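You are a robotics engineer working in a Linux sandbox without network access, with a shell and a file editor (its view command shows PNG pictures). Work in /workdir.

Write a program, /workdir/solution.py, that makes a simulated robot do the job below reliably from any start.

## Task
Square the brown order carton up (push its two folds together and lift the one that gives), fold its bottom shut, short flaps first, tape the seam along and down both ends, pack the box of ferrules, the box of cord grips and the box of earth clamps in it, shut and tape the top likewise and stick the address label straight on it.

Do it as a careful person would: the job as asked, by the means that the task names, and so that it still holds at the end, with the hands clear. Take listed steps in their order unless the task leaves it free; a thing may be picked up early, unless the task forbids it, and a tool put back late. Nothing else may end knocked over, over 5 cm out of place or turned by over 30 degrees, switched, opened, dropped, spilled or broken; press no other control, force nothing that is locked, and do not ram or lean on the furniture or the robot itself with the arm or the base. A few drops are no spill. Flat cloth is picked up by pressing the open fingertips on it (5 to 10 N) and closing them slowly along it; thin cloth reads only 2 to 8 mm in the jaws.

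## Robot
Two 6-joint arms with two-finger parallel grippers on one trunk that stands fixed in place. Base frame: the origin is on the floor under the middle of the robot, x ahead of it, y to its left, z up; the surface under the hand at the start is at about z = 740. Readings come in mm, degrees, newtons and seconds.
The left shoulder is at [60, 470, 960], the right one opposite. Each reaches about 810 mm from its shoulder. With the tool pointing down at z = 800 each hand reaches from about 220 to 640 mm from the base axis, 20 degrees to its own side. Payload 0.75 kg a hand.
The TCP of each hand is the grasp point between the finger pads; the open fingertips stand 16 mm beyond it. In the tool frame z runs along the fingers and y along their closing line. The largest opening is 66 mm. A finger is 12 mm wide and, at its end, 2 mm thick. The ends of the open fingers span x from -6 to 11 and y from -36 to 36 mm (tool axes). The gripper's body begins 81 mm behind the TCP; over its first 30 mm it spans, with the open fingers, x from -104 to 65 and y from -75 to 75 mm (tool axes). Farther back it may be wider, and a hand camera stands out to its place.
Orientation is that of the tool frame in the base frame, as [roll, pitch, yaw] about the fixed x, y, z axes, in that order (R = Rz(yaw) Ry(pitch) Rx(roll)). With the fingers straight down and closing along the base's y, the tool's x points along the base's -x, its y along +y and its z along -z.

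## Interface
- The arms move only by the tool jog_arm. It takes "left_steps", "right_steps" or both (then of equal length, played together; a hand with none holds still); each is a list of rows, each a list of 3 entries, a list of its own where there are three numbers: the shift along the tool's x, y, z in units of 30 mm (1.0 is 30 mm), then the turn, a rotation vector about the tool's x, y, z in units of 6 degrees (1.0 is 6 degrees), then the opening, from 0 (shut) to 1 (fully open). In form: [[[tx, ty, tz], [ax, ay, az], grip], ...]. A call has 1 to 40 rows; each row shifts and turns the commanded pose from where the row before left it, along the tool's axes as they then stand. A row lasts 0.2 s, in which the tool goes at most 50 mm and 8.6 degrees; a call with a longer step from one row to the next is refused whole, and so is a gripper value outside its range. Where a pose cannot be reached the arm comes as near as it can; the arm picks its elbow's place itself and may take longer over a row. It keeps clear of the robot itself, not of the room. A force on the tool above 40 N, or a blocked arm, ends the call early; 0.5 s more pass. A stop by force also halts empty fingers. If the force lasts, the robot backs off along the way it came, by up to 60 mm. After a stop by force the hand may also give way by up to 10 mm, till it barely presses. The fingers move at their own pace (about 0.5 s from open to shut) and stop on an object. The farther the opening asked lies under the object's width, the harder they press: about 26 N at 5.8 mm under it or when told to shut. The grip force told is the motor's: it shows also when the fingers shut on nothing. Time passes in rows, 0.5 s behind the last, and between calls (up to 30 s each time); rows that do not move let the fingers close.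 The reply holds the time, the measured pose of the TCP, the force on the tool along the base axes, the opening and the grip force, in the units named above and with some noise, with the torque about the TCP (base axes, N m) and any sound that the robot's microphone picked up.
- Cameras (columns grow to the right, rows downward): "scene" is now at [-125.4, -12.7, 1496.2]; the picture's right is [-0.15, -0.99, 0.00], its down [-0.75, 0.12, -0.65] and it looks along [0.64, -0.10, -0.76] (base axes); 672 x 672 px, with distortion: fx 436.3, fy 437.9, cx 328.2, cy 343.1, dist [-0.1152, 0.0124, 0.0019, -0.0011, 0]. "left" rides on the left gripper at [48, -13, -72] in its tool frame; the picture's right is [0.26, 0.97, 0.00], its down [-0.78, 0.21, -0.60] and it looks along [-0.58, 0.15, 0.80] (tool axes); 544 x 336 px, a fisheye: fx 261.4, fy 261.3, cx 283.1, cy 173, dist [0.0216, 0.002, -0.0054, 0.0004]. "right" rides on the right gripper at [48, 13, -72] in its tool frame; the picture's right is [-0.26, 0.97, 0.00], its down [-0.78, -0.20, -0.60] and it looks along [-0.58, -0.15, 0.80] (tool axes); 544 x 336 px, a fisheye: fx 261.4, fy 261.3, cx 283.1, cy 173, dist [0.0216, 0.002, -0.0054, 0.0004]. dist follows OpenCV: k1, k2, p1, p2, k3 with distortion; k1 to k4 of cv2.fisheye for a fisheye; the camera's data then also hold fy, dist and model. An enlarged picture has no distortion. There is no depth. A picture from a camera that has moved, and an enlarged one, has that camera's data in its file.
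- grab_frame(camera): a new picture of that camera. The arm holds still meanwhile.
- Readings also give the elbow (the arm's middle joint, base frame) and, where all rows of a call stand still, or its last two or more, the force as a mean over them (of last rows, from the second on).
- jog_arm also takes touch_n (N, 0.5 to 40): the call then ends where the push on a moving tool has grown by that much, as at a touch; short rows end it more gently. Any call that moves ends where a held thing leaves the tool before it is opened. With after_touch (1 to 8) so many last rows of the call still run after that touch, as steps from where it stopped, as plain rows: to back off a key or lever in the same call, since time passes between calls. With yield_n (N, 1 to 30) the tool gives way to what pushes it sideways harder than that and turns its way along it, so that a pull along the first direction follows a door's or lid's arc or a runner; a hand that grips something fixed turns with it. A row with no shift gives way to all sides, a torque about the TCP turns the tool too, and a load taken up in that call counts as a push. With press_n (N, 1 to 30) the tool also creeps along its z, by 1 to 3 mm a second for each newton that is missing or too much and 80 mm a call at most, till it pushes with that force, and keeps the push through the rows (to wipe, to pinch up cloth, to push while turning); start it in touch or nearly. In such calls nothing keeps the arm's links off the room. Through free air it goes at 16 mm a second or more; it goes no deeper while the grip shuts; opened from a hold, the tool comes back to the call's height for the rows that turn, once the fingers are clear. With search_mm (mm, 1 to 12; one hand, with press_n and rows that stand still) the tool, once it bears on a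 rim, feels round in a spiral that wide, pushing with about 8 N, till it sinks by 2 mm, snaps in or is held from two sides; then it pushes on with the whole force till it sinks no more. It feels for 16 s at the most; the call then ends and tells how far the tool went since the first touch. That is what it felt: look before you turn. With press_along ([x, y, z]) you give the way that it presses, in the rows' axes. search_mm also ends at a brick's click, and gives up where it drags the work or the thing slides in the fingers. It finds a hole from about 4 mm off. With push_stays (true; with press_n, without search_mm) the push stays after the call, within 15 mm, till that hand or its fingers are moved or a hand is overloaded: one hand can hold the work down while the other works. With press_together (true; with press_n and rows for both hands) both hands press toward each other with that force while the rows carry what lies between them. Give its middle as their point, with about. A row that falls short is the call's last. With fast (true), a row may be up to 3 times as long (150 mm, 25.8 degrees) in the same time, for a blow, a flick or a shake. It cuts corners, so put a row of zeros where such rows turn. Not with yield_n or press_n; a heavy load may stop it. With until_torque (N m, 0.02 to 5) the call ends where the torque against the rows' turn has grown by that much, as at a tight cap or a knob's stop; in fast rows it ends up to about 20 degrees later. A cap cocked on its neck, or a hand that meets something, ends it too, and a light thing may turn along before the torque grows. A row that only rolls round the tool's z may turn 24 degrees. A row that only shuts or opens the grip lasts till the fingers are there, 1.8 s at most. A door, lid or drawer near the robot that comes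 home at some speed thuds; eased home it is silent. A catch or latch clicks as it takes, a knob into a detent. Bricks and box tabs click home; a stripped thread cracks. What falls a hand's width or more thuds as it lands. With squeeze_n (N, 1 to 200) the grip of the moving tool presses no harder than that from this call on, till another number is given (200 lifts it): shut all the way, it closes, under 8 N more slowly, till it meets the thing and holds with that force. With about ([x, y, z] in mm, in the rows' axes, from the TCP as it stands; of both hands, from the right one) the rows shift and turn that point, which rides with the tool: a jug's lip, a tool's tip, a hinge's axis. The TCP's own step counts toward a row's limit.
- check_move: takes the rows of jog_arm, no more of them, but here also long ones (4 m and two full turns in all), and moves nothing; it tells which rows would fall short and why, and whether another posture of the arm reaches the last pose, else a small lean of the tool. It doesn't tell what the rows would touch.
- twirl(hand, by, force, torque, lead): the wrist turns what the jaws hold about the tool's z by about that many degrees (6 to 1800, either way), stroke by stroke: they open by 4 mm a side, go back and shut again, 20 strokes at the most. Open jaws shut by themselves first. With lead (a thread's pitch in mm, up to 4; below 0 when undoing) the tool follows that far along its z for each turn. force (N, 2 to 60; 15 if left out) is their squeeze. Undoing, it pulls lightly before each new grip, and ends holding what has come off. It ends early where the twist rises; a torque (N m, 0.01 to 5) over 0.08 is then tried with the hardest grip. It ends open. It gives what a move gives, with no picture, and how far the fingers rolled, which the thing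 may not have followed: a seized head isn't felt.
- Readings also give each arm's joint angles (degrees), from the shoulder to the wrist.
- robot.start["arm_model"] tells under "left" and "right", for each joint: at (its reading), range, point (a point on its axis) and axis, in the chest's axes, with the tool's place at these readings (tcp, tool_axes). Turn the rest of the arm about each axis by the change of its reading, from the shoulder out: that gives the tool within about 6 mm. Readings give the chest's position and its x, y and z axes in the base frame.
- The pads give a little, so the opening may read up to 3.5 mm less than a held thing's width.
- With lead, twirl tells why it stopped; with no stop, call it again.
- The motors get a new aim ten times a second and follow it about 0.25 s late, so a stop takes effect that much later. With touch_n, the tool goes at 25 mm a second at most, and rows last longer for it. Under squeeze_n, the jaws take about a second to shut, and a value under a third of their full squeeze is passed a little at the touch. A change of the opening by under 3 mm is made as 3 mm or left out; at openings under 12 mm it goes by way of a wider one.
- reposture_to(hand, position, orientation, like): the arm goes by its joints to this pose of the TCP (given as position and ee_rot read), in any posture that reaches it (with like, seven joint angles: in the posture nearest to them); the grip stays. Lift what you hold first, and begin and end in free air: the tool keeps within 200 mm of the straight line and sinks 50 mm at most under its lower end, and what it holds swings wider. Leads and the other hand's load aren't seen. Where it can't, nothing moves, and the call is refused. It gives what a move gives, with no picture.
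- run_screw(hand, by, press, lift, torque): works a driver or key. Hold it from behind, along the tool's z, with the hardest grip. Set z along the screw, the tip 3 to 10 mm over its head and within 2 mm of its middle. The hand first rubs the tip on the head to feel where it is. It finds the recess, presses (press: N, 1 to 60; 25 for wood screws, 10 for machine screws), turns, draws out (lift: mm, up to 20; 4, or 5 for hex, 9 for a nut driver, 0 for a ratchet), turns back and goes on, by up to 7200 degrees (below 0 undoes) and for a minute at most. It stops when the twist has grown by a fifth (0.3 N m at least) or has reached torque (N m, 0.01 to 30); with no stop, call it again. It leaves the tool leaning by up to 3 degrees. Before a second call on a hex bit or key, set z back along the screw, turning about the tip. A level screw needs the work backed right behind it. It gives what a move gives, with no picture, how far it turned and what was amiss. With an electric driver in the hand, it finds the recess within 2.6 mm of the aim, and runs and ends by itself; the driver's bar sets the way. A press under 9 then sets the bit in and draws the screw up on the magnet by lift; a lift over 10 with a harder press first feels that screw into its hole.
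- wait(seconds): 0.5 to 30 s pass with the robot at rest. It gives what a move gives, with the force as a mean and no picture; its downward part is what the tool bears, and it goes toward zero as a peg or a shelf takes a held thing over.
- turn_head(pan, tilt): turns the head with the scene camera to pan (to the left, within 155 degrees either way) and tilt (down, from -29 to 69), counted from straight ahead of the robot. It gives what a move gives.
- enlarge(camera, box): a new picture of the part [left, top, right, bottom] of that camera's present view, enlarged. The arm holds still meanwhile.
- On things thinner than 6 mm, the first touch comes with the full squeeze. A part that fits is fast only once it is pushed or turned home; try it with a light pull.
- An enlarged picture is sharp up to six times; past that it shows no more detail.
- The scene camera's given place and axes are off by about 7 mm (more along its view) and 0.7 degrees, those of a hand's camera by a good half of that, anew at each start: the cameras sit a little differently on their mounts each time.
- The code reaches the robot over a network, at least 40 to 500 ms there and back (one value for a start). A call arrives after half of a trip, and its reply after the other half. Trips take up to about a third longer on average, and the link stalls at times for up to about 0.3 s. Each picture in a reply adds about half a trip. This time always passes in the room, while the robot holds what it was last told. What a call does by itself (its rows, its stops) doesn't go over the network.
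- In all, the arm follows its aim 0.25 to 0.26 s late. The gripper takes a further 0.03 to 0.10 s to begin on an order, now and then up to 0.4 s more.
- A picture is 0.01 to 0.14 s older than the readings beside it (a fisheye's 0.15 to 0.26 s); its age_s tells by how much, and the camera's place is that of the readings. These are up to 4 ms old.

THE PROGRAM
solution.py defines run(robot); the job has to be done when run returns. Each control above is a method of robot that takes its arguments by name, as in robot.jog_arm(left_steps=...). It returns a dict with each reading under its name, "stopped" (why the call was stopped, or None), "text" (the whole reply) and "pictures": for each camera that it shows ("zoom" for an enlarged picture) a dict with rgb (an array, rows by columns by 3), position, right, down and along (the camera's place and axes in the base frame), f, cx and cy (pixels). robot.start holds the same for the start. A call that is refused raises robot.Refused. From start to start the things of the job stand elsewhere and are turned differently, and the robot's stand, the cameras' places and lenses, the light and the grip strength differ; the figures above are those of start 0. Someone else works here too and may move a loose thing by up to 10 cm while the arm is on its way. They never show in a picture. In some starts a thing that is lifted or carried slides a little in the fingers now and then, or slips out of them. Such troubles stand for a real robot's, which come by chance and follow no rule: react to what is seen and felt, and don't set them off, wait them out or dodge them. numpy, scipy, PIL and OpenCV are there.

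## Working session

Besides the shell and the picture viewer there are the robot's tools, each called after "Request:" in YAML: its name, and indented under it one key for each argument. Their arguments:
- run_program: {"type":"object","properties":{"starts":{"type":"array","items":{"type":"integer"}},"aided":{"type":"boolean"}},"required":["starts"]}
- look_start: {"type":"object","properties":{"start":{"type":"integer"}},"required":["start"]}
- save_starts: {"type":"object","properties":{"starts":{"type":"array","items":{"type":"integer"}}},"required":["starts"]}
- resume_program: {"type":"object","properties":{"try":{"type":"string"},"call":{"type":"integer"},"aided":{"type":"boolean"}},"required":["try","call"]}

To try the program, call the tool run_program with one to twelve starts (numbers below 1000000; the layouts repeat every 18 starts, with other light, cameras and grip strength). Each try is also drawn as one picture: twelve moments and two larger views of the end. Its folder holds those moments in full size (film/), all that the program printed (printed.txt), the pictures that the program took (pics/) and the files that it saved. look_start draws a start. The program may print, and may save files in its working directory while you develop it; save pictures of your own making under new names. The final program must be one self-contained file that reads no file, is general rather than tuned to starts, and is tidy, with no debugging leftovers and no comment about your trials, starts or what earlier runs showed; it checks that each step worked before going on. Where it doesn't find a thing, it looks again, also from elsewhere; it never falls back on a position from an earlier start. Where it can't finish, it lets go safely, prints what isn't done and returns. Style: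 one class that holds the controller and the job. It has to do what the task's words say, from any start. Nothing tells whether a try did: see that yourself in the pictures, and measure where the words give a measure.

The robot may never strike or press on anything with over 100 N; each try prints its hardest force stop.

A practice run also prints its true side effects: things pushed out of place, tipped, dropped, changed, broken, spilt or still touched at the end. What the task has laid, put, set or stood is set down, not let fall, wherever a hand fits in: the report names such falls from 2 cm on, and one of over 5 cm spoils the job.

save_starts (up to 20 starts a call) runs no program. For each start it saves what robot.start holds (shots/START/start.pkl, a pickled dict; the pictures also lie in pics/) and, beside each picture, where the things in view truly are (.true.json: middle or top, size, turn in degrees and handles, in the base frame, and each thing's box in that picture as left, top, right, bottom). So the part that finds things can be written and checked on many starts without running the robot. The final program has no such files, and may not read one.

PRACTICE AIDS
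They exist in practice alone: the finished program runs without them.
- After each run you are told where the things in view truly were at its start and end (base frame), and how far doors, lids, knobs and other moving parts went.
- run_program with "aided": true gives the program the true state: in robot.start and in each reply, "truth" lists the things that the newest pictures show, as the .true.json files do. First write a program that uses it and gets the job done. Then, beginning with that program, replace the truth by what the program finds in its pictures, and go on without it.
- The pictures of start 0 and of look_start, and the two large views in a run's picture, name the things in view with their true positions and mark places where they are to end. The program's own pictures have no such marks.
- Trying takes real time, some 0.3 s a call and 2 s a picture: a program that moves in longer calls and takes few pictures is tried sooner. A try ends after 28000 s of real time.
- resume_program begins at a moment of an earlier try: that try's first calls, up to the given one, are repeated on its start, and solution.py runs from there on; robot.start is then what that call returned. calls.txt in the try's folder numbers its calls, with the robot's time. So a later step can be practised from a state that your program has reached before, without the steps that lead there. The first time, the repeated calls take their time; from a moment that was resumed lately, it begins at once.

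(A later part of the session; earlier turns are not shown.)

```bash
cd /workdir && cat src/d_vision.py src/e_survey.py
```

```text
    # ------------------------------------------------------------------ finding things

    def hsv(self, image, blur):
        return cv2.split(cv2.cvtColor(cv2.GaussianBlur(image, (0, 0), blur), cv2.COLOR_RGB2HSV))

    def card_map(self, image):
        """1 on card and tape, -1 on other things, 0 where a hand or the platform is in the way; and where none is."""
        hue, saturation, value = self.hsv(image, 1.5)
        card = np.where((hue < 20) | (saturation < 0.3), -1, np.clip((self.card_hue + 1.3 - hue) / 0.8, -1, 1))
        black = cv2.morphologyEx(np.uint8((saturation < 0.27) & (value < 115)), cv2.MORPH_OPEN, np.ones((5, 5)))
        clear = np.float32(1 - cv2.dilate(black, np.ones((11, 11))))
        return np.float32(card * clear), clear

    def edge_field(self, image, scale, card=0, clear=1):
        """Per pixel, how clear an edge is there, as the cosine and sine of twice its direction, and if it is in view."""
        blank = np.zeros(image.shape[:2], np.float32)
        smooth = cv2.GaussianBlur(np.dstack([np.log(image + 12), blank + 0.1 * card]), (0, 0), scale)
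        gx, gy = (cv2.Sobel(smooth, -1, *order) * scale / 8 for order in ((1, 0), (0, 1)))
        xx, yy, xy = (gx * gx).sum(2), (gy * gy).sum(2), (gx * gy).sum(2)
        field = np.dstack([yy - xx, -2 * xy]) * (clear / (xx + yy + 0.06 ** 2))[..., None]
        return cv2.GaussianBlur(np.dstack([field, blank + clear]), (0, 0), 0.7 * scale)

    def agreement(self, view, field, points, directions, shifts=np.zeros((1, 3))):
        """How much of some edges the picture shows and how much it could show, for each of some shifts."""
        pixels = project(view, points)
        along = project(view, points + directions) - pixels
        twice = (along[:, 0] + 1j * along[:, 1]) ** 2
        twice /= np.sqrt(abs(twice)) + 1e-9
        twice /= np.maximum(1, np.exp(-cdist(pixels, pixels, 'sqeuclidean') / 100) @ abs(twice) / 2)
        seen = sample(field, project(view, points + shifts[:, None]))
        return seen[..., 0] @ twice.real + seen[..., 1] @ twice.imag, (0.15 + 0.85 * seen[..., 2]) @ abs(twice) + 1e-9

    def sweep(self, view, field, faces_at, paint, start, reach, swing, keep=3):
        """The likeliest places (x, y, yaw) of a shape, within reach and swing of start."""
        span = np.arange(-reach, reach + 1, 5)
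        shifts = lattice(span, span, (0,))
        found = []
        for yaw in start[2] + np.arange(-swing, swing + 1, 4):
            faces, painted = faces_at(vec(start[0], start[1], yaw))
            seen, most = self.agreement(view, field, *outline(faces, view['position'], 14), shifts)
            scores = seen / most + 0.5 * sample(paint, project(view, spots_on(painted) + shifts[:, None])).mean(1)
            found.append((scores.max(), vec(*(start[:2] + shifts[scores.argmax(), :2]), yaw)))
        return [place for _, place in sorted(found, key=lambda item: -item[0])[:keep]]

    def silhouette(self, view, faces):
        shape = np.zeros(view['rgb'].shape[:2], np.uint8)
        for corners in project(view, faces[:, :1] + vec((0, 0), (1, 0), (1, 1), (0, 1)) @ faces[:, 1:]):
            cv2.fillConvexPoly(shape, np.int32(16 * corners), 1, cv2.LINE_8, 4)
        return shape

    def fit_carton(self, view, guess, reach, swing, loose):
        """The carton that fits a view best, and how well.  loose maps flaps to the range of their folds."""
        def shaped(values):
            rest = values[3:] if len(values) > 3 else (guess['angle'], *guess['flaps'])
            return dict(guess, centre=vec(values[0], values[1], 0), yaw=values[2], angle=rest[0], flaps=list(rest[1:]))

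        def measure(values, field):
            faces = carton_faces(shaped(values))
            seen, most = self.agreement(view, field, *outline(faces, view['position']))
            return seen[0], most[0], np.minimum(sample(card, project(view, spots_on(faces))), 0).sum()

        def score(values, field):
            seen, most, astray = measure(values, field)
            return seen - 0.2 * most + 5 * astray - 0.02 * (values[3] - guess['angle']) ** 2

        card, clear = self.card_map(view['rgb'])
        wide, coarse, fine = (self.edge_field(view['rgb'], scale, card, clear) for scale in (2.5, 2, 1))
        steps = vec(3, 3, 1.5, 2 * (guess['angle'] > 10), *[4 * (i in loose) for i in range(4)])
        fits = []
        for place in self.sweep(view, wide, lambda v: [carton_faces(shaped(v))] * 2, card,
                                vec(*guess['centre'][:2], guess['yaw']), reach, swing):
            values = climb(lambda v: score(v, coarse), np.r_[place, guess['angle'], guess['flaps']],
                           steps * (np.arange(8) < 4), 2)[0]
            for i, (low, high) in loose.items():
                trials = [np.where(np.arange(8) == 4 + i, fold, values) for fold in np.arange(low, high + 1, 2.5)]
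                values = max(trials, key=lambda v: score(v, fine))
            fits.append((score(values, fine), values))
        values = climb(lambda v: score(v, fine), max(fits, key=lambda fit: fit[0])[1], steps / 2)[0]
        seen, most, _ = measure(values, fine)
        shape = self.silhouette(view, carton_faces(shaped(values)))
        ring = cv2.dilate(shape, np.ones((31, 31))) > cv2.dilate(shape, np.ones((5, 5)))
        fill = (card[shape > 0].sum() / (clear[shape > 0].sum() + 1) - card[ring].sum() / (clear[ring].sum() + 1)) / 2
        self.parts = (seen / most, fill)
        return shaped(values), seen / most * np.clip((fill - 0.3) / 0.45, 0, 1)

    def fit_block(self, view, size, z, start, reach, swing, paint):
        """The place (x, y, yaw) of a block whose top is at z and has the colour that paint marks, and how well it fits."""
        def faces_at(values):
            return block_faces(level(values, z), values[2], size)[:5 if size[2] else 1]

        def score(values):
            faces = faces_at(values)
            points, directions = outline(faces[:1], view['position'], 4)
            lengthwise = abs(directions @ heading(values[2])) > 0.5
            shares = [np.divide(*self.agreement(view, fine, points[some], directions[some]))[0]
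                      for some in (lengthwise, ~lengthwise)]
            inside = faces[0, 0] + lattice(np.linspace(0.08, 0.92, 5), np.linspace(0.1, 0.9, 4)) @ faces[0, 1:]
            return (0.7 * min(shares) + 0.3 * max(shares)) * min(1, 0.3 + sample(paint, project(view, inside)).mean())

        fine = self.edge_field(view['rgb'], 1.2)
        places = self.sweep(view, self.edge_field(view['rgb'], 2.5), lambda v: (faces_at(v), faces_at(v)[:1]), paint,
                            start, reach, swing, keep=5)
        return max((climb(score, place, (2, 2, 2)) for place in places), key=lambda fit: fit[1])

    def colours(self, image):
        """Masks of the colours by which the things are known."""
        hue, saturation, value = self.hsv(image, 1)
        masks = {'blue': (abs(hue - 220) < 25) & (saturation > 0.35) & (value > 35),
                 'green': (abs(hue - 135) < 42) & (saturation > 0.28) & (value > 35),
                 'orange': (abs(hue - 29) < 12) & (saturation > 0.68) & (value > 60),
                 'white': (saturation < 0.3) & (value > 140),
                 'brown': (abs(hue - 31) < 12) & (abs(saturation - 0.45) < 0.17) & (value > 70),
                 'wood': (abs(hue - 36) < 14) & (abs(saturation - 0.5) < 0.18) & (value > 70),
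                 'dark': value < 95}
        return {name: mask.astype(np.float32) for name, mask in masks.items()}

    def blobs(self, mask, grid, least, bridge=3):
        """The patches of a mask as arrays of places, the largest first."""
        closed = cv2.morphologyEx(mask.astype(np.uint8), cv2.MORPH_CLOSE, np.ones((bridge, bridge)))
        _, labels, stats, _ = cv2.connectedComponentsWithStats(cv2.morphologyEx(closed, cv2.MORPH_OPEN, np.ones((3, 3))))
        return [grid[labels == label] for label in np.argsort(-stats[1:, 4]) + 1 if stats[label, 4] >= least]

    def rectangle(self, places):
        """Middle, heading of the long side, length and width of the rectangle round some places."""
        middle, (first, second), yaw = cv2.minAreaRect(places[:, :2].astype(np.float32))
        return vec(*middle, places[0, 2]), wrap(yaw + 90 * (first < second), 180), max(first, second), min(first, second)

    def find_gun(self, views):
        """The middle and heading of the lying tape gun, from its green hub and handle."""
        grid = self.table_grid(794)
        masks = self.colours(self.plan_view(views, grid))
        patches = self.blobs(masks['green'], grid, 1200)
        eye = views[0]['position']
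        for hub, handle in itertools.permutations(patches[:6], 2):
            middle, _, length, width = self.rectangle(hub)
            rear = on_height(eye, handle - eye, 775).mean(0)
            if 45 < width and length < 85 and self.rectangle(handle)[2] > 90 and abs(norm((middle - rear)[:2]) - 130) < 22:
                yaw = bearing(hub.mean(0) - rear) - 10.4
                return {'centre': level(hub.mean(0) - spin(Z * yaw) @ vec(35, 7.5, 0), 769), 'yaw': yaw}
        return None

    def find_tray(self, views):
        grid = self.table_grid(748)
        for patch in self.blobs(self.colours(self.plan_view(views, grid))['blue'], grid, 5000, bridge=9):
            middle, yaw, length, width = self.rectangle(patch)
            if 230 < length < 330 and 120 < width < 175:
                return {'centre': middle, 'yaw': yaw}
        return None

    def find_label(self, views):
        """The middle of the label on its feeder and the heading from its free end into the feeder."""
        grid = self.table_grid(815)
        masks = self.colours(self.plan_view(views, grid))
        for patch in self.blobs(masks['white'], grid, 3000, bridge=7):
            middle, yaw, length, width = self.rectangle(patch)
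            if abs(length - 100) < 12 and abs(width - 64) < 10:
                beside = middle + lattice((-15, 10, 35), (-43, 43), (0,)) @ spin(Z * yaw).T
                if self.colours(self.plan_view(views, beside[None]))['dark'].mean() > 0.5:
                    return {'centre': middle, 'yaw': yaw}
        return None

    def find_surroundings(self, views):
        """The table's near edge, and the leaflet and the cloth as obstacles."""
        grid = self.table_grid(step=2)
        masks = self.colours(self.plan_view(views, grid))
        lane = (grid[0, :, 1] > self.gun['centre'][1] + 100) & (grid[0, :, 1] < self.tray['centre'][1] - 100)
        self.near = grid[np.argmax(np.convolve(masks['wood'][:, lane].mean(1) > 0.8, np.ones(8), 'valid') == 8), 0, 0]
        self.far = grid[-1, 0, 0]
        for patch in self.blobs(masks['white'] * (grid[..., 0] > 480), grid, 1500)[:1]:
            ends = [patch[np.argmin(patch @ vec(1, side * 0.7, 0))] for side in (1, -1)]
            if norm(ends[1] - ends[0]) > 250:
                yaw = bearing(ends[1] - ends[0]) - 90
                self.far = min(end[0] for end in ends)
                for back in (0, 30, 60, 90):
                    top = level((ends[0] + ends[1]) / 2 + (back + 60) * heading(yaw), 800 + 2.3 * back)
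                    self.obstacles[f'leaflet {back}'] = (top, yaw, 60, 212)
        for patch in self.blobs(masks['orange'] * (grid[..., 1] > self.tray['centre'][1]), grid, 1000)[:1]:
            corner = patch.min(0)
            self.obstacles['cloth'] = (level(corner + (130, 120, 0), 855), 0, 150, 130)

    def find_box(self, view, name, start, reach, swing, z=744):
        size = BOXES[name]
        paint = self.colours(view['rgb'])['brown' if name == 'ferrules' else 'white']
        place, quality = self.fit_block(view, size, z + size[2], start, reach, swing, paint)
        return {'centre': level(place, z + size[2]), 'yaw': wrap(place[2], 180), 'quality': quality}

    def white_balance(self, views):
        """The gains that give the bare table its usual colour."""
        image = self.plan_view(views, self.table_grid(step=4))
        wood = image[self.woody(image)]
        return WOOD / np.median(wood[wood.sum(1) > np.percentile(wood.sum(1), 45)], axis=0)

    def table_views(self):
        return [self.look(vec(450, y, TABLE), 250) for y in (-530, -240, 50, 340)]

    def mark_obstacles(self):
        self.obstacles['tray'] = (level(self.tray['centre'], 751), self.tray['yaw'], 145, 70)
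        self.obstacles['feeder'] = (level(self.label['centre'] + 22 * heading(self.label['yaw']), 817),
                                    self.label['yaw'], 72, 61)
        for name, top, *halves in (('roll', (35, 7.5, 29), 55, 55), ('handle', (-90, -16, 18), 65, 15),
                                   ('roller', (115, -35, 29), 40, 28)):
            self.obstacles[name] = (self.gun['centre'] + spin(self.gun['yaw'] * Z) @ top, self.gun['yaw'], *halves)

    def locate(self, *states, loose=None, reach=30, swing=12, **expected):
        """Finds the carton in one of some states, near where it is expected or else farther off."""
        guesses = [{**self.carton, **expected, **state} for state in states or [{}]]
        best = None
        for reach, swing in ((reach, swing), (130, 44)):
            view = self.look(level(guesses[0]['centre'], TABLE + (5 if guesses[0]['angle'] < 10 else 100)), 190 + reach)
            for guess in guesses:
                fit = self.fit_carton(view, guess, reach, swing, loose or {})
                best = fit if best is None or fit[1] > best[1] else best
                if best[1] > 0.3:
                    break
            if best[1] > 0.2:
                break
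        if best[1] < 0.15:
            raise RuntimeError('the carton is not to be seen as expected')
        self.view = view
        return self.note_carton(best[0])

    def note_carton(self, carton):
        self.carton = carton
        faces = carton_faces(self.carton)
        corners = np.vstack([faces[:, 0], faces[:, 0] + faces[:, 2], faces.sum(1)])
        extent = abs((corners - self.carton['centre']) @ spin(Z * self.carton['yaw'])).max(0)
        self.obstacles['carton'] = (level(self.carton['centre'], extent[2]), self.carton['yaw'], *extent[:2])
        return self.carton

    def learn_card(self):
        """Finds the flat carton by its edges and its usual hue, and notes the hue that it has in this light."""
        self.card_hue = 33.5
        view = self.look(level(self.carton['centre'], TABLE + 5), 320)
        self.carton = self.fit_carton(view, self.carton, 130, 32, {})[0]
        self.card_hue = float(np.median(self.hsv(view['rgb'], 1.5)[0][self.silhouette(view, carton_faces(self.carton)) > 0]))

    def survey(self):
        """Finds all things of the job and calibrates the arms against the scene camera."""
        self.park()
        for _ in range(3):
            line = vec(420, -120, 800) - self.robot.start['pictures']['scene']['position']
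            self.robot.turn_head(pan=bearing(line), tilt=float(np.degrees(np.arcsin(-unit(line)[2]))))
            self.overview = self.camera(self.robot.grab_frame(camera='scene')['pictures']['scene'])
            self.tint = self.tint * self.white_balance([dict(self.overview, rgb=self.overview['rgb'] * self.tint)])
            views = self.table_views()
            self.gun, self.tray, self.label = self.find_gun(views), self.find_tray(views), self.find_label(views)
            if not (self.gun and self.tray and self.label):
                continue
            self.carton = {'lie': 'tube', 'angle': 2, 'flaps': [0] * 4, 'yaw': 0,
                           'centre': level((self.gun['centre'] + self.tray['centre']) / 2, 0)}
            self.learn_card()
            if self.calibrate(views, self.locate()):
                break
        else:
            raise RuntimeError('the things of the job could not be made out')
        views = [dict(view, **{key: self.camera(self.overview, self.scene_error)[key] for key in ('position', 'axes')})
                 for view in views]
        self.gun, self.tray, self.label = (self.find_gun(views) or self.gun, self.find_tray(views) or self.tray,
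                                           self.find_label(views) or self.label)
        self.find_surroundings(views)
        self.mark_obstacles()
        for name in BOXES:
            self.see_box(name)
        self.obstacles.pop('unknown', None)
        self.locate()
```

```bash
cd /workdir && cat src/h_tape.py src/i_turn.py
```

```text
    # ------------------------------------------------------------------ taping

    def gun_grasp(self, gun, offset=np.zeros(3)):
        """The right hand's pose at the lying gun, shifted in the gun's own axes."""
        turn = spin(gun['yaw'] * Z)
        return gun['centre'] + turn @ (self.hold[0] + offset), turn @ self.hold[1]

    def gun_pose(self, roller, ahead, tilt):
        """The right hand's pose that has the gun on edge, with its nose tilted down and its roller at a place."""
        nose = cosd(tilt) * ahead - sind(tilt) * Z
        turn = np.column_stack([nose, sind(tilt) * ahead + cosd(tilt) * Z, np.cross(ahead, Z)])
        return roller + turn @ (self.hold[0] - ROLLER), turn @ self.hold[1], 0

    def set_hold(self, tip, lean):
        """Notes where in the gun's own axes the fingertips hold it, and how far back the hand leans."""
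        self.hold = (tip, frame(vec(sind(lean), 0, -cosd(lean)), -X))
        self.lever['right'] = (ROLLER - tip) @ self.hold[1]

    def see_gun(self):
        for radius in (210, 330):
            gun = self.find_gun([self.look(self.gun['centre'], radius)])
            if gun:
                self.gun = gun
                self.mark_obstacles()
                return gun
        raise RuntimeError('the tape gun is not to be seen')

    def take_gun(self):
        gun = self.see_gun()
        for lean in (38, 41, 34):
            self.set_hold(vec(-38, -16, -14), lean)
            q = inverse('right', *self.gun_grasp(gun))
            if q is not None and abs(q[4] - self.offset['right'][4]) > 4:
                break
        self.travel(right=(*self.gun_grasp(gun, vec(-130, 0, 150)), 66))
        gun = self.see_gun()
        if self.gun_home is None or norm(gun['centre'] - self.gun_home['centre']) > 35:
            self.gun_home = gun
        self.travel(right=(*self.gun_grasp(gun, vec(-35, 0, 62)), 66))
        self.settle('right')
        self.move(22, rest=2, right=self.gun_grasp(gun))
        self.settle('right')
        self.grip('right', 0, 4)
        if not 16 < self.width('right') < 30:
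            self.grip('right', 66)
            self.move(22, right=self.gun_grasp(gun, vec(-35, 0, 70)))
            raise RuntimeError('the tape gun was missed')
        self.holding['right'] = 'gun'
        self.load['right'] = ((vec(15, -5, 0) - self.hold[0]) @ self.hold[1], 4.5)
        self.move(25, right=self.gun_grasp(gun, 75 * Z))
        self.set_hold(vec(-38, -17, -11), 41)
        self.carried['right'] = (np.vstack(GUN_PARTS) - self.hold[0]) @ self.hold[1]
        for part in ('roll', 'handle', 'roller'):
            del self.obstacles[part]

    def show_gun(self):
        place = vec(400, min(self.carton['centre'][1] - 175, -330), 905)
        self.travel(right=self.gun_pose(place, heading(bearing(place - self.overview['position'])), 85))

    def see_hold(self):
        """Shows the gun edge-on to the scene camera, to learn how it has settled in the fingers."""
        self.show_gun()
        tip, axes = self.pose('right')
        view = self.look(tip - 30 * Z, 210)
        tape, clear = self.card_map(view['rgb'])
        green = (2 * self.colours(view['rgb'])['green'] - 1) * clear

        def score(values):
            held = frame(vec(sind(values[2]), 0, -cosd(values[2])), -X)
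            roll, handle, nose = (cv2.fillConvexPoly(np.zeros(tape.shape, np.uint8), cv2.convexHull(np.int32(
                16 * project(view, tip + (part - (values[0], -20, values[1])) @ held @ axes.T))), 1, cv2.LINE_8, 4) > 0
                for part in GUN_PARTS)
            return (tape[(roll | nose) & ~handle].sum() + green[handle].sum()) / (roll | nose | handle).sum()

        values, quality = climb(score, (-40, -16, 40), (4, 4, 3), 4)
        self.parts = quality
        if quality < 0.3 or self.width('right') < 12:
            raise RuntimeError('the tape gun is not in the hand as it should be')
        self.set_hold(vec(values[0] + 7, -17, values[1] + 4), values[2] - 1)

    def put_gun_back(self):
        if self.width('right') > 12:
            self.gun = self.gun_home
            self.travel(right=(*self.gun_grasp(self.gun, 70 * Z), 0))
            self.settle('right')
            self.move(12, right=[self.gun_grasp(self.gun, 12 * Z), self.gun_grasp(self.gun, 5 * Z)])
            self.load['right'] = (np.zeros(3), 0)
            self.move(rest=2, right=self.gun_grasp(self.gun, -Z))
            self.grip('right', 66, 4)
            self.move(22, right=self.gun_grasp(self.gun, vec(-40, 0, 66)))
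        self.empty('right')
        self.mark_obstacles()

    def roll(self, *points, speed):
        """Takes the roller through (place, push), both from the middle of the lid in the carton's axes.

        Beyond the near end the gun stands square to that wall.
        """
        top, axes = self.lid()[0], carton_axes(self.carton)
        skews = [(self.carton['angle'] - 91) * (place[0] < -100 and place[2] < 0) for place, _ in points]
        self.move(speed, 3, rest=2, right=[(*self.gun_pose(top + axes @ place, heading(self.carton['yaw'] + skew), 23), axes @ push)
                                           for (place, push), skew in zip(points, skews)])
        return self.miss('right') @ axes

    def press_roller(self, place, push):
        """Sets the roller on a face, and returns the place where it bears a push."""
        for _ in range(3):
            miss = self.roll((place, push), speed=5) @ unit(push)
            place = place + unit(push) * np.clip(miss, -6, 6)
            if abs(miss) < 3:
                break
        return place

    def stroke(self, start, aside):
        """Draws the roller from a place on the seam along it, and presses the tape down the near end bit by bit."""
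        top, ahead, _ = self.lid()
        free, down, push = np.zeros(3), -5 * Z, 4 * X
        self.travel(0.8, right=(*self.gun_pose(top + min(start - 40, 0) * ahead + 85 * Z, ahead, 23), True))
        self.roll((vec(start, aside, 45), free), speed=12)
        self.settle('right')
        self.roll((vec(start, aside, 24), free), speed=12)
        up = self.press_roller(vec(start, aside + 1.5, 15), down)[2]
        self.roll((vec(-99, aside + 1.5, up), down - 0.5 * X), (vec(-111, aside + 1.5, up - 4), X - 3 * Z),
                  (vec(-124, aside, up - 12), free), (vec(-128, aside, up - 26), free), speed=7)
        place = self.press_roller(vec(-117, aside + 2, up - 26), push)
        for height in up - vec(18, 26, 34, 42, 50, 58, 65):
            off = place[1] + self.miss('right') @ self.lid()[2] - aside
            last, place = place, vec(place[0], place[1] - 0.8 * off, height)
            self.roll((last - 6 * X, free), (place - 6 * X, free), (place, push), speed=8)
        self.roll((place - 12 * X, free), (vec(-150, 0, 40), free), speed=12)

    def see_tape(self, reach):
        """Whether tape runs down the near end, and along the seam as far as reach."""
        axes, top = carton_axes(self.carton).T, self.lid()[0]
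        seam = top + lattice(np.arange(-90, reach + 1, 5), (-12, 12), (0,)) @ axes
        end = top + lattice((-103.5,), (-12, 12), np.arange(-10, -41, -5)) @ axes
        tape = self.colours(self.view['rgb'])['orange']
        seam, end = (sample(tape, project(self.view, points)) > 0.5 for points in (seam, end))
        return seam.reshape(-1, 2).any(1).all() and end.reshape(2, -1).any(0).all()

    def tape(self, first):
        """Shuts the long flaps and tapes the near part of the seam; the second strip overlaps the first."""
        hold, start, reach = ((40, -11), -50, -60) if first else ((0, 48), 66, 90)
        self.locate(loose=dict.fromkeys((1, 3), (35, 90)) if first else None)
        if self.see_tape(reach):
            self.note_carton(dict(self.carton, flaps=[90] * 4))
            return
        self.shift(self.taping_site(), TAPING_YAW, 32)
        self.take_gun()
        self.see_hold()
        self.locate()
        self.hold_flaps(*hold, 16)
        if self.locate(loose={3: (35, 90)} if first else None, flaps=[90] * 4, reach=15)['flaps'][3] < 80:
            raise RuntimeError('the long flaps are not held shut')
        self.carton['flaps'] = [90] * 4
        for aside in (2, 9, -6):
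            self.stroke(start, aside)
            self.see_hold()
            self.locate(reach=15)
            if self.see_tape(reach):
                break
        self.release_flaps()
        self.put_gun_back()
        self.park()
        self.locate()
        if not self.see_tape(reach):
            raise RuntimeError('the tape does not cover the seam and its end')

    # ------------------------------------------------------------------ turning and shifting the carton

    def squeeze_poses(self, spot, yaw, tipped, gap, squeeze=0):
        """The shut fingertips of both hands on the long walls, either side of a spot."""
        lean = 5 if self.carton['lie'] == 'upright' else 0
        left, axle = heading(yaw + 90), heading(yaw + 94)
        return {hand: (spot + side * (73.5 + gap) * left,
                       spin((tipped + 5) * axle) @ frame(-side * cosd(lean) * axle - sind(lean) * Z, -Z), 0,
                       squeeze * (0.15 * Z - side * left)) for hand, side in SIDE.items()}

    def carry(self, back, height, *way):
        """Squeezes the long walls between both hands' fingertips and takes them through (place, yaw, tipped forward)."""
        def spot(carton):
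            return level(carton['centre'] - back * heading(carton['yaw']), TABLE + height)

        poses = self.squeeze_poses
        carton = self.approach(self.locate, lambda carton: {
            hand: (*pose[:3], True) for hand, pose in poses(spot(carton) + 10 * Z, carton['yaw'], 0, 30).items()}, self.carton)
        self.move(10, **poses(spot(carton), carton['yaw'], 0, 10))
        self.settle(*SIDE)
        self.move(4, rest=2, **poses(spot(carton), carton['yaw'], 0, -1.5, 6))
        self.move(7, 4, rest=2, **{hand: [poses(*point, -1.5, 6)[hand] for point in way] for hand in SIDE})
        end, yaw, tipped = way[-1]
        self.move(6, **poses(end + 2 * Z, yaw, tipped, 12))
        self.move(15, **poses(end + 60 * Z, yaw, 0.9 * tipped, 30))
        self.park()

    def shift(self, site, yaw, within):
        """Slides the standing carton to a site, unless it is there."""
        for _ in range(3):
            carton = self.locate()
            if norm(carton['centre'] - site) < within and abs(carton['yaw'] - yaw) < within / 4:
                return
            height = {'legs': 125, 'upright': 105}[carton['lie']]
            self.carry(0, height, (level(site, TABLE + height), yaw, 0))
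            self.carton = dict(self.carton, centre=site, yaw=yaw)
        raise RuntimeError('the carton is not where the work needs it')

    def swivel(self, facing, turn):
        """Turns the carton clockwise with a fingertip of each hand, on the wall that faces some way and the opposite one."""
        def poses(carton, turned, gap, up=0):
            normal = facing + wrap(carton['yaw'] - facing, 90) - turned
            half, aside = (103.5, 44) if abs(wrap(carton['yaw'] - facing, 180)) < 45 else (73.5, 62)
            spot = (half + gap) * heading(normal) + aside * heading(normal - 90)
            middle = level(carton['centre'], self.lid()[0][2] - 19 + up)
            return {'left': (middle + spot, frame(cosd(14) * heading(-72 + turned / 12) - sind(14) * Z, -Z), 0),
                    'right': (middle - spot, frame(sind(16) * heading(normal) - cosd(16) * Z, -X), 0)}

        carton = self.approach(self.locate, lambda carton: {
            hand: (*pose, hand == 'left') for hand, pose in poses(carton, 0, 24, 50).items()}, self.carton)
        way = [poses(carton, 0, 20), *[poses(carton, turned, 3) for turned in np.linspace(0, turn, 10)],
               poses(carton, turn, 22), poses(carton, turn, 30, 60)]
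        self.move(8, **{hand: [both[hand] for both in way] for hand in SIDE})
        self.park()
        self.locate({'yaw': carton['yaw'] - turn}, {'yaw': carton['yaw'] - turn / 2}, {})

    def turn_round(self):
        """Brings the far end of the shut carton to the front."""
        site = self.taping_site()
        if self.locate()['yaw'] > -40 and self.carton['centre'][1] > self.tray_edge() - 138:
            self.shift(vec(site[0], self.tray_edge() - 150, 0), TAPING_YAW, 12)
        for _ in range(4):
            facing = 160 + wrap(self.carton['yaw'] - 160, 90)
            self.swivel(facing, min(facing - 90 - TAPING_YAW, self.carton['yaw'] + 180 - TAPING_YAW))
            if self.carton['yaw'] < TAPING_YAW - 160:
                self.note_carton(dict(self.carton, yaw=self.carton['yaw'] + 180))
                return
        raise RuntimeError('the carton does not turn round')

    def turning_site(self):
        """A place and a heading at which both hands can turn the carton over, clear of the other things."""
        def room(site, yaw):
            ahead, least = heading(yaw), np.inf
            for along, height, tipped, gap in ((16, 114, 90, 12), (16, 114, 90, -6), (35, 255, 90, -6), (35, 216, 81, 30),
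                                               (-20, 122, 0, -6), (-20, 132, 0, 30)):
                for hand, pose in self.squeeze_poses(level(site + along * ahead, TABLE + height), yaw, tipped, gap).items():
                    q = inverse(hand, *pose[:2], True)
                    if q is None or q[2] < 15:
                        return -np.inf
                    least = min(least, self.gap(self.body(hand, q, 0), ('carton',)))
            return least

        best = vec(max(335, self.near + 95), self.tray_edge() - 192, 0)
        choices = [(best + vec(x, y, 0), yaw) for y in range(0, 57, 8) for x in (0, -12, 12, 24, 36) for yaw in (0, -3, -6, -9)]
        return max(choices, key=lambda choice: min(room(*choice), 5))

    def quarter_turn(self, height, lifted, landed, end, yaw):
        middle = level((self.carton['centre'] - 55 * heading(yaw) + end) / 2, TABLE + lifted - 30)
        self.carry(55, height, (middle, (self.carton['yaw'] + yaw) / 2, 40), (level(end, TABLE + lifted), yaw, 90),
                   (level(end, TABLE + landed), yaw, 90))

    def turn_over(self):
        self.locate()
        site, yaw = self.turning_site()
        if self.carton['lie'] == 'legs':
            end = site + 35 * heading(yaw)
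            self.quarter_turn(125.5, 255, 156, end, yaw)
            self.locate({'lie': 'side', 'flaps': [0] * 4, 'angle': 180 - self.carton['angle'], 'centre': end, 'yaw': yaw}, {})
        if self.carton['lie'] == 'side':
            self.quarter_turn(122, 230, 114, site + 16 * heading(yaw), yaw)
            self.locate({'lie': 'upright', 'centre': site, 'yaw': yaw}, {})
        if self.carton['lie'] != 'upright':
            raise RuntimeError('the carton is not upright')
```

```bash
cd /workdir && cat src/j_pack.py src/k_label.py src/z_run.py
```

```text
    # ------------------------------------------------------------------ packing

    def see_box(self, name):
        """A box where it was last seen, or else anywhere round about."""
        best = None
        known = self.boxes.get(name)
        searches = [(known['centre'], known['yaw'], 15, 8)] if known else []
        searches += [(self.tray['centre'], self.tray['yaw'] + 90, 115, 16), ((known or self.tray)['centre'], 0, 190, 88)]
        for centre, yaw, reach, swing in searches:
            box = self.find_box(self.look(level(centre, 780), 100 + reach), name, vec(*centre[:2], yaw), reach, swing)
            best = box if best is None or box['quality'] > best['quality'] else best
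            if best['quality'] > 0.55:
                break
        if best['quality'] < (0.55 if self.abroad() else 0.35):
            raise RuntimeError(f'the box of {name} is not to be seen')
        return self.note_box(name, best)

    def note_box(self, name, box):
        self.boxes[name] = box
        self.obstacles[name] = (box['centre'], box['yaw'], BOXES[name][0] / 2, BOXES[name][1] / 2)
        return box

    def box_grasp(self, name, box, end, lean, skew, back=0):
        """Fingertips near one end of a box, with the hand leaning toward its other end."""
        toward = end * heading(box['yaw'] + skew)
        axes = frame(-cosd(lean) * Z - sind(lean) * toward, toward)
        tip = box['centre'] - (BOXES[name][0] / 2 - 28) * end * heading(box['yaw']) - 16 * Z
        return tip - back * axes[:, 2], axes, 66

    def packing_way(self, hand, name, carton):
        """Poses down to where a box is let go and up again, with the cameras threaded in between the flaps.

        The outer boxes go in with the hand rolled, and each shoves those before it up to the near end.
        """
        def pose(along, across, z, lean):
            return (level(carton['centre'] - along * ahead - across * side, z),
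                    spin(roll * left) @ frame(-cosd(lean) * Z - sind(lean) * side, side))

        def shaft(along):
            return [pose(share * along, *rest) for share, *rest in (
                (0.8, middle, 985, 28), (0.8, middle + 3, 925, 22), (0.9, 29, 870, 16), (0.95, 29, 838, 17), (1, 29, 806, 25))]

        down, shove, end, roll = {'ferrules': (38, 40, 40, 14), 'cord grips': (-21, 20, 13, 0),
                                  'earth clamps': (-39, -26, -41, -14)}[name]
        ahead = heading(carton['yaw'])
        left = np.cross(Z, ahead)
        side, middle = SIDE[hand] * left, BOXES[name][0] / 2 - 28
        return shaft(down) + [pose(shove, 29, 804, 25), pose(end, 29, 804, 25), pose(end, 29, 783, 28)], shaft(end)[::-1]

    def plan_pick(self, hand, name, box, skews=(0,), spare=0):
        """How a hand can take a box, even if that were somewhat farther off, or None."""
        box = dict(box, centre=box['centre'] + spare * heading(-55 * SIDE[hand]))
        return self.best_posture(hand, ((choice, [self.box_grasp(name, box, *choice, back) for back in (0, 70)])
                                        for skew in skews for choice in itertools.product((1, -1), (34, 40, 46), (skew,))),
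                                 ignore=(name,))

    def reaches_carton(self, hand, carton, margin=0):
        carton = dict(carton, centre=carton['centre'] + margin * heading(-60 * SIDE[hand]))
        return all(inverse(hand, *pose) is not None for name in BOXES for pose in self.packing_way(hand, name, carton)[0])

    def take_box(self, hand, name, skews=(0,)):
        def plan(box):
            choice[:] = self.plan_pick(hand, name, box, skews) or ()
            if not choice:
                raise RuntimeError(f'the box of {name} is out of reach')
            return {hand: self.box_grasp(name, box, *choice, 70)}

        choice = []
        box = self.approach(lambda: self.see_box(name), plan)
        tip, axes, _ = self.box_grasp(name, box, *choice)
        self.move(12, **{hand: (tip - 26 * axes[:, 2], axes)})
        self.settle(hand)
        self.move(8, **{hand: (tip, axes)})
        self.grip(hand, 0, 4)
        if abs(self.width(hand) + 2 - BOXES[name][1]) > 7 + abs(choice[2]) / 3:
            self.grip(hand, 66)
            self.move(15, **{hand: (tip - 70 * axes[:, 2], axes)})
            raise RuntimeError(f'the box of {name} was missed')
        self.holding[hand] = (name, tip, axes)
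        del self.obstacles[name]
        corners = block_faces(box['centre'], box['yaw'], BOXES[name])
        self.carried[hand] = (np.vstack([corners[:, 0], corners.sum(1)]) - tip) @ axes
        self.move(12, **{hand: (tip + 70 * Z, axes)})

    def set_box_down(self, hand, tip, axes):
        self.travel(**{hand: (tip + 70 * Z, axes, 0)})
        self.move(8, rest=2, **{hand: (tip, axes)})
        self.grip(hand, 66)
        self.empty(hand)
        self.move(15, **{hand: (tip - 70 * axes[:, 2], axes)})

    def put_in(self, hand, name):
        way, back = self.packing_way(hand, name, self.carton)
        self.travel(0.8, **{hand: (*way[0], 0)})
        self.settle(hand)
        for count, pose in enumerate(way[1:], 1):
            if self.width(hand) < 20:
                self.move(12, **{hand: way[count - 1::-1]})
                self.empty(hand)
                raise RuntimeError(f'the box of {name} has slipped out')
            self.move(10 if count < 3 else 6, **{hand: pose})
            if self.miss(hand)[2] > (10 if count < 5 else 22):
                self.move(12, **{hand: way[count - 1::-1]})
                raise RuntimeError(f'the box of {name} does not go in')
        self.grip(hand, min(66, BOXES[name][1] + 7), 4)
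        self.empty(hand)
        self.packed.append(name)
        self.move(10, **{hand: back})

    def pack(self, name):
        if name in self.packed:
            return
        self.locate()
        beside_tray = dict(self.carton, yaw=0, centre=vec(self.carton['centre'][0], min(-40, self.tray_edge() - 86), 0))
        hand = 'left' if self.reaches_carton('left', beside_tray, 10) else 'right'
        if hand == 'right' and not self.plan_pick(hand, name, self.see_box(name), spare=5):
            self.take_box('left', name, (0, 12, -12, 24, -24))
            self.hand_over(name)
        if hand == 'left' and not self.reaches_carton(hand, self.carton, 3):
            self.shift(beside_tray['centre'], 0, 12)
        self.take_box(hand, name)
        self.put_in(hand, name)
        self.park()

    def hand_over(self, name):
        """Sets a box down from the left hand on a free spot of the table or the tray where the right hand reaches it."""
        _, tip, axes = self.holding['left']
        box, size = self.boxes[name], BOXES[name]
        footprint = lattice(np.linspace(-0.5, 0.5, 7), (-0.5, 0, 0.5), (-1,)) * size
        spots = lattice(np.arange(self.near + 70, 560, 12), np.arange(-150, 151, 12), (TABLE + size[2],))
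        for spot, turn in itertools.product(sorted(spots, key=lambda spot: norm(spot[:2] - (self.near + 120, 0))),
                                            (0, 15, -15, 30, -30, 45, -45, 60, -60, 90, -90)):
            base = spot + footprint @ spin(Z * (box['yaw'] + turn)).T
            on_tray = np.all(abs((base - self.tray['centre']) @ spin(Z * self.tray['yaw']))[:, :2] < (132, 58))
            if self.gap(base, ('tray',) * int(on_tray)) < 14:
                continue
            moved = dict(box, centre=spot + 4 * on_tray * Z, yaw=box['yaw'] + turn)
            pose = moved['centre'] + spin(Z * turn) @ (tip - box['centre']), spin(Z * turn) @ axes
            poses = [(pose[0] + shift, pose[1], 66) for shift in (25 * Z, 70 * Z - 10 * Y, -70 * pose[1][:, 2])]
            if self.best_posture('left', [(pose, poses)]) and self.plan_pick('right', name, moved, spare=12):
                self.set_box_down('left', *pose)
                self.note_box(name, moved)
                self.park()
                return
        raise RuntimeError(f'there is no room to hand the box of {name} over')

    # ------------------------------------------------------------------ the label

    def see_label(self):
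        for radius in (150, 280):
            label = self.find_label([self.look(self.label['centre'], radius)])
            if label:
                self.label = label
                self.mark_obstacles()
                return label
        raise RuntimeError('the label is not to be seen')

    def see_over_lid(self, up):
        """The label where it is on the lid or at a height above it, or None."""
        top, _, _ = self.lid()
        grid = top + up * Z + lattice(np.arange(-110, 110), np.arange(-90, 110), (0,)).reshape(220, 200, 3)
        white = self.colours(self.plan_view([self.look(top, 170)], grid))['white']
        for patch in self.blobs(white, grid, 2500, bridge=7):
            middle, yaw, length, width = self.rectangle(patch)
            if 70 < length < 115 and 50 < width < 80:
                return {'centre': middle, 'yaw': yaw}
        return None

    def label_grasp(self, label, turn, tilt, back=0, up=0):
        """The left fingertips on the near left corner of a label, one above it and one below."""
        along = heading(label['yaw'] + turn)
        tip = label['centre'] - 36 * heading(label['yaw']) + 16 * heading(label['yaw'] + 90) - back * along + up * Z
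        return tip, frame(cosd(tilt) * along - sind(tilt) * Z, np.cross(Z, along))

    def take_label(self, spot):
        """Peels the label off its feeder, and returns how the hand is turned against it."""
        def clear(label, turn, tilt, ways, ignore):
            return self.best_posture('left', [(turn, [(*self.label_grasp(label, turn, tilt, *way), 24) for way in ways])], ignore)

        def plan(label):
            grasp[:] = next(((turn, tilt) for tilt in (25, 32) for turn in (-35, -45, -25, -55, -15, -65, -5)
                             if clear(label, turn, tilt, ((0, 0), (50, 10)), ('feeder',))
                             and clear(spot, turn, 14, ((0, 7), (0, 80), (30, 10)), ('carton',))), ())
            if not grasp:
                raise RuntimeError('the label is out of reach')
            return {'left': (*self.label_grasp(label, *grasp, 50, 10), 24)}

        grasp = []
        label = self.approach(self.see_label, plan)
        tip, axes = self.label_grasp(label, *grasp)
        self.move(8, left=(tip, axes))
        self.grip('left', 0, 4)
        self.holding['left'] = ('label', tip, axes)
        self.move(10, left=[(tip + up * Z - back * heading(label['yaw']), axes) for back, up in ((10, 15), (60, 60), (70, 130))])
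        self.carried['left'] = (lattice((-14, 86), (-48, 16), (0, -45)) @ spin(label['yaw'] * Z).T) @ axes
        return grasp[0]

    def dab_pose(self, spot, along, across, up):
        """The right hand's open fingertips over a label, 56 apart along it."""
        left = heading(spot['yaw'] + 90)
        return (spot['centre'] + along * heading(spot['yaw']) + across * left + up * Z,
                frame(-cosd(15) * Z + sind(15) * left, -left), 54)

    def lay_label(self, spot):
        """Lays the label down with the left hand, and pins it with the right one while the left lets go."""
        turn = self.take_label(spot)
        self.travel(left=(*self.label_grasp(spot, turn, 14, up=80), 0))
        self.move(6, rest=2, left=self.label_grasp(spot, turn, 14, up=55))
        self.settle('left')
        if not self.see_over_lid(48):
            self.empty('left')
            raise RuntimeError('the label was missed')
        self.move(5, rest=2, left=self.label_grasp(spot, turn, 14, up=7))
        self.travel(right=(*self.dab_pose(spot, 26, -6, 50)[:2], 30))
        self.settle('right')
        self.move(8, right=self.dab_pose(spot, 26, -6, 9)[:2])
        self.move(3, rest=2, right=(*self.dab_pose(spot, 26, -6, 1)[:2], 30, -4 * Z))
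        self.grip('left', 12)
        self.empty('left')
        self.move(6, left=[self.label_grasp(spot, turn, 14, back, up) for back, up in ((30, 10), (40, 65))])
        self.move(8, right=self.dab_pose(spot, 26, -6, 50)[:2])
        self.park()

    def stick_label(self):
        self.locate()
        top, _, left = self.lid()
        label = self.see_over_lid(0)
        if not label:
            self.lay_label({'centre': top + 33 * left, 'yaw': self.carton['yaw']})
            label = self.see_over_lid(0)
        if not label:
            raise RuntimeError('the label is not on the carton')
        self.travel(right=self.dab_pose(label, 13, 0, 45))
        self.settle('right')
        for along, across in itertools.product((13, -13), (0, -21, 21)):
            over = self.dab_pose(label, along, across, 12)
            self.move(8, right=over)
            self.move(4, rest=2, right=(*self.dab_pose(label, along, across, 1), -4.5 * Z))
            self.move(6, rest=0, right=over)
        self.move(12, right=self.dab_pose(label, -13, 21, 60))
        self.park()
        self.locate()
        label = self.see_over_lid(0)
        if not label or abs(wrap(label['yaw'] - self.carton['yaw'], 180)) > 8:
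            raise RuntimeError('the label is not straight on the carton')

    # ------------------------------------------------------------------ the job

    def empty(self, hand):
        self.holding[hand] = None
        self.carried[hand], self.lever[hand], self.load[hand] = np.zeros((0, 3)), np.zeros(3), (np.zeros(3), 0)

    def let_go(self):
        """Backs both hands off, puts down what they hold and parks them."""
        for hand in SIDE:
            tip, axes = self.pose(hand)
            opening = 0 if self.holding[hand] else min(66, self.width(hand) + 12)
            ways = [(tip + back * axes[:, 2] + up * Z, axes, opening) for back, up in ((-40, 70), (-50, 20), (0, 50))]
            for attempt in [functools.partial(self.move, **{hand: way}) for way in ways if tip[2] < 1000]:
                if self.attempt(attempt):
                    break
        for hand, held in self.holding.items():
            if held:
                self.attempt(self.put_gun_back if held == 'gun' else functools.partial(self.set_box_down, hand, *held[1:]))
        for hand in SIDE:
            self.attempt(functools.partial(self.park, hand))

    def attempt(self, action):
        try:
            action()
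        except (RuntimeError, self.robot.Refused) as trouble:
            print(trouble)
            return False
        return True

    def close_top(self):
        self.shift(self.taping_site(), TAPING_YAW, 24)
        self.fold_flaps()

    def steps(self):
        def taping(face):
            return [(f'taping one end of its {face}', functools.partial(self.tape, True)), ('turning it round', self.turn_round),
                    (f'taping the other end of its {face}', functools.partial(self.tape, False))]

        return [('finding the things', self.survey), ('squaring the carton up', self.square),
                ('standing it bottom up', self.stand), ('folding its bottom', self.fold_flaps), *taping('bottom'),
                ('turning it over', self.turn_over),
                *[(f'packing the {name}', functools.partial(self.pack, name)) for name in BOXES],
                ('folding its top', self.close_top), *taping('top'), ('sticking the label on', self.stick_label)]

    def work(self):
        steps = self.steps()
        for done, (_, step) in enumerate(steps):
            for _ in range(3):
                if self.attempt(step):
                    break
                self.let_go()
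            else:
                print('Not done: ' + ', '.join(name for name, _ in steps[done:]))
                return
        print('The carton is packed, taped and labelled.')


def run(robot):
    Packer(robot).work()
```

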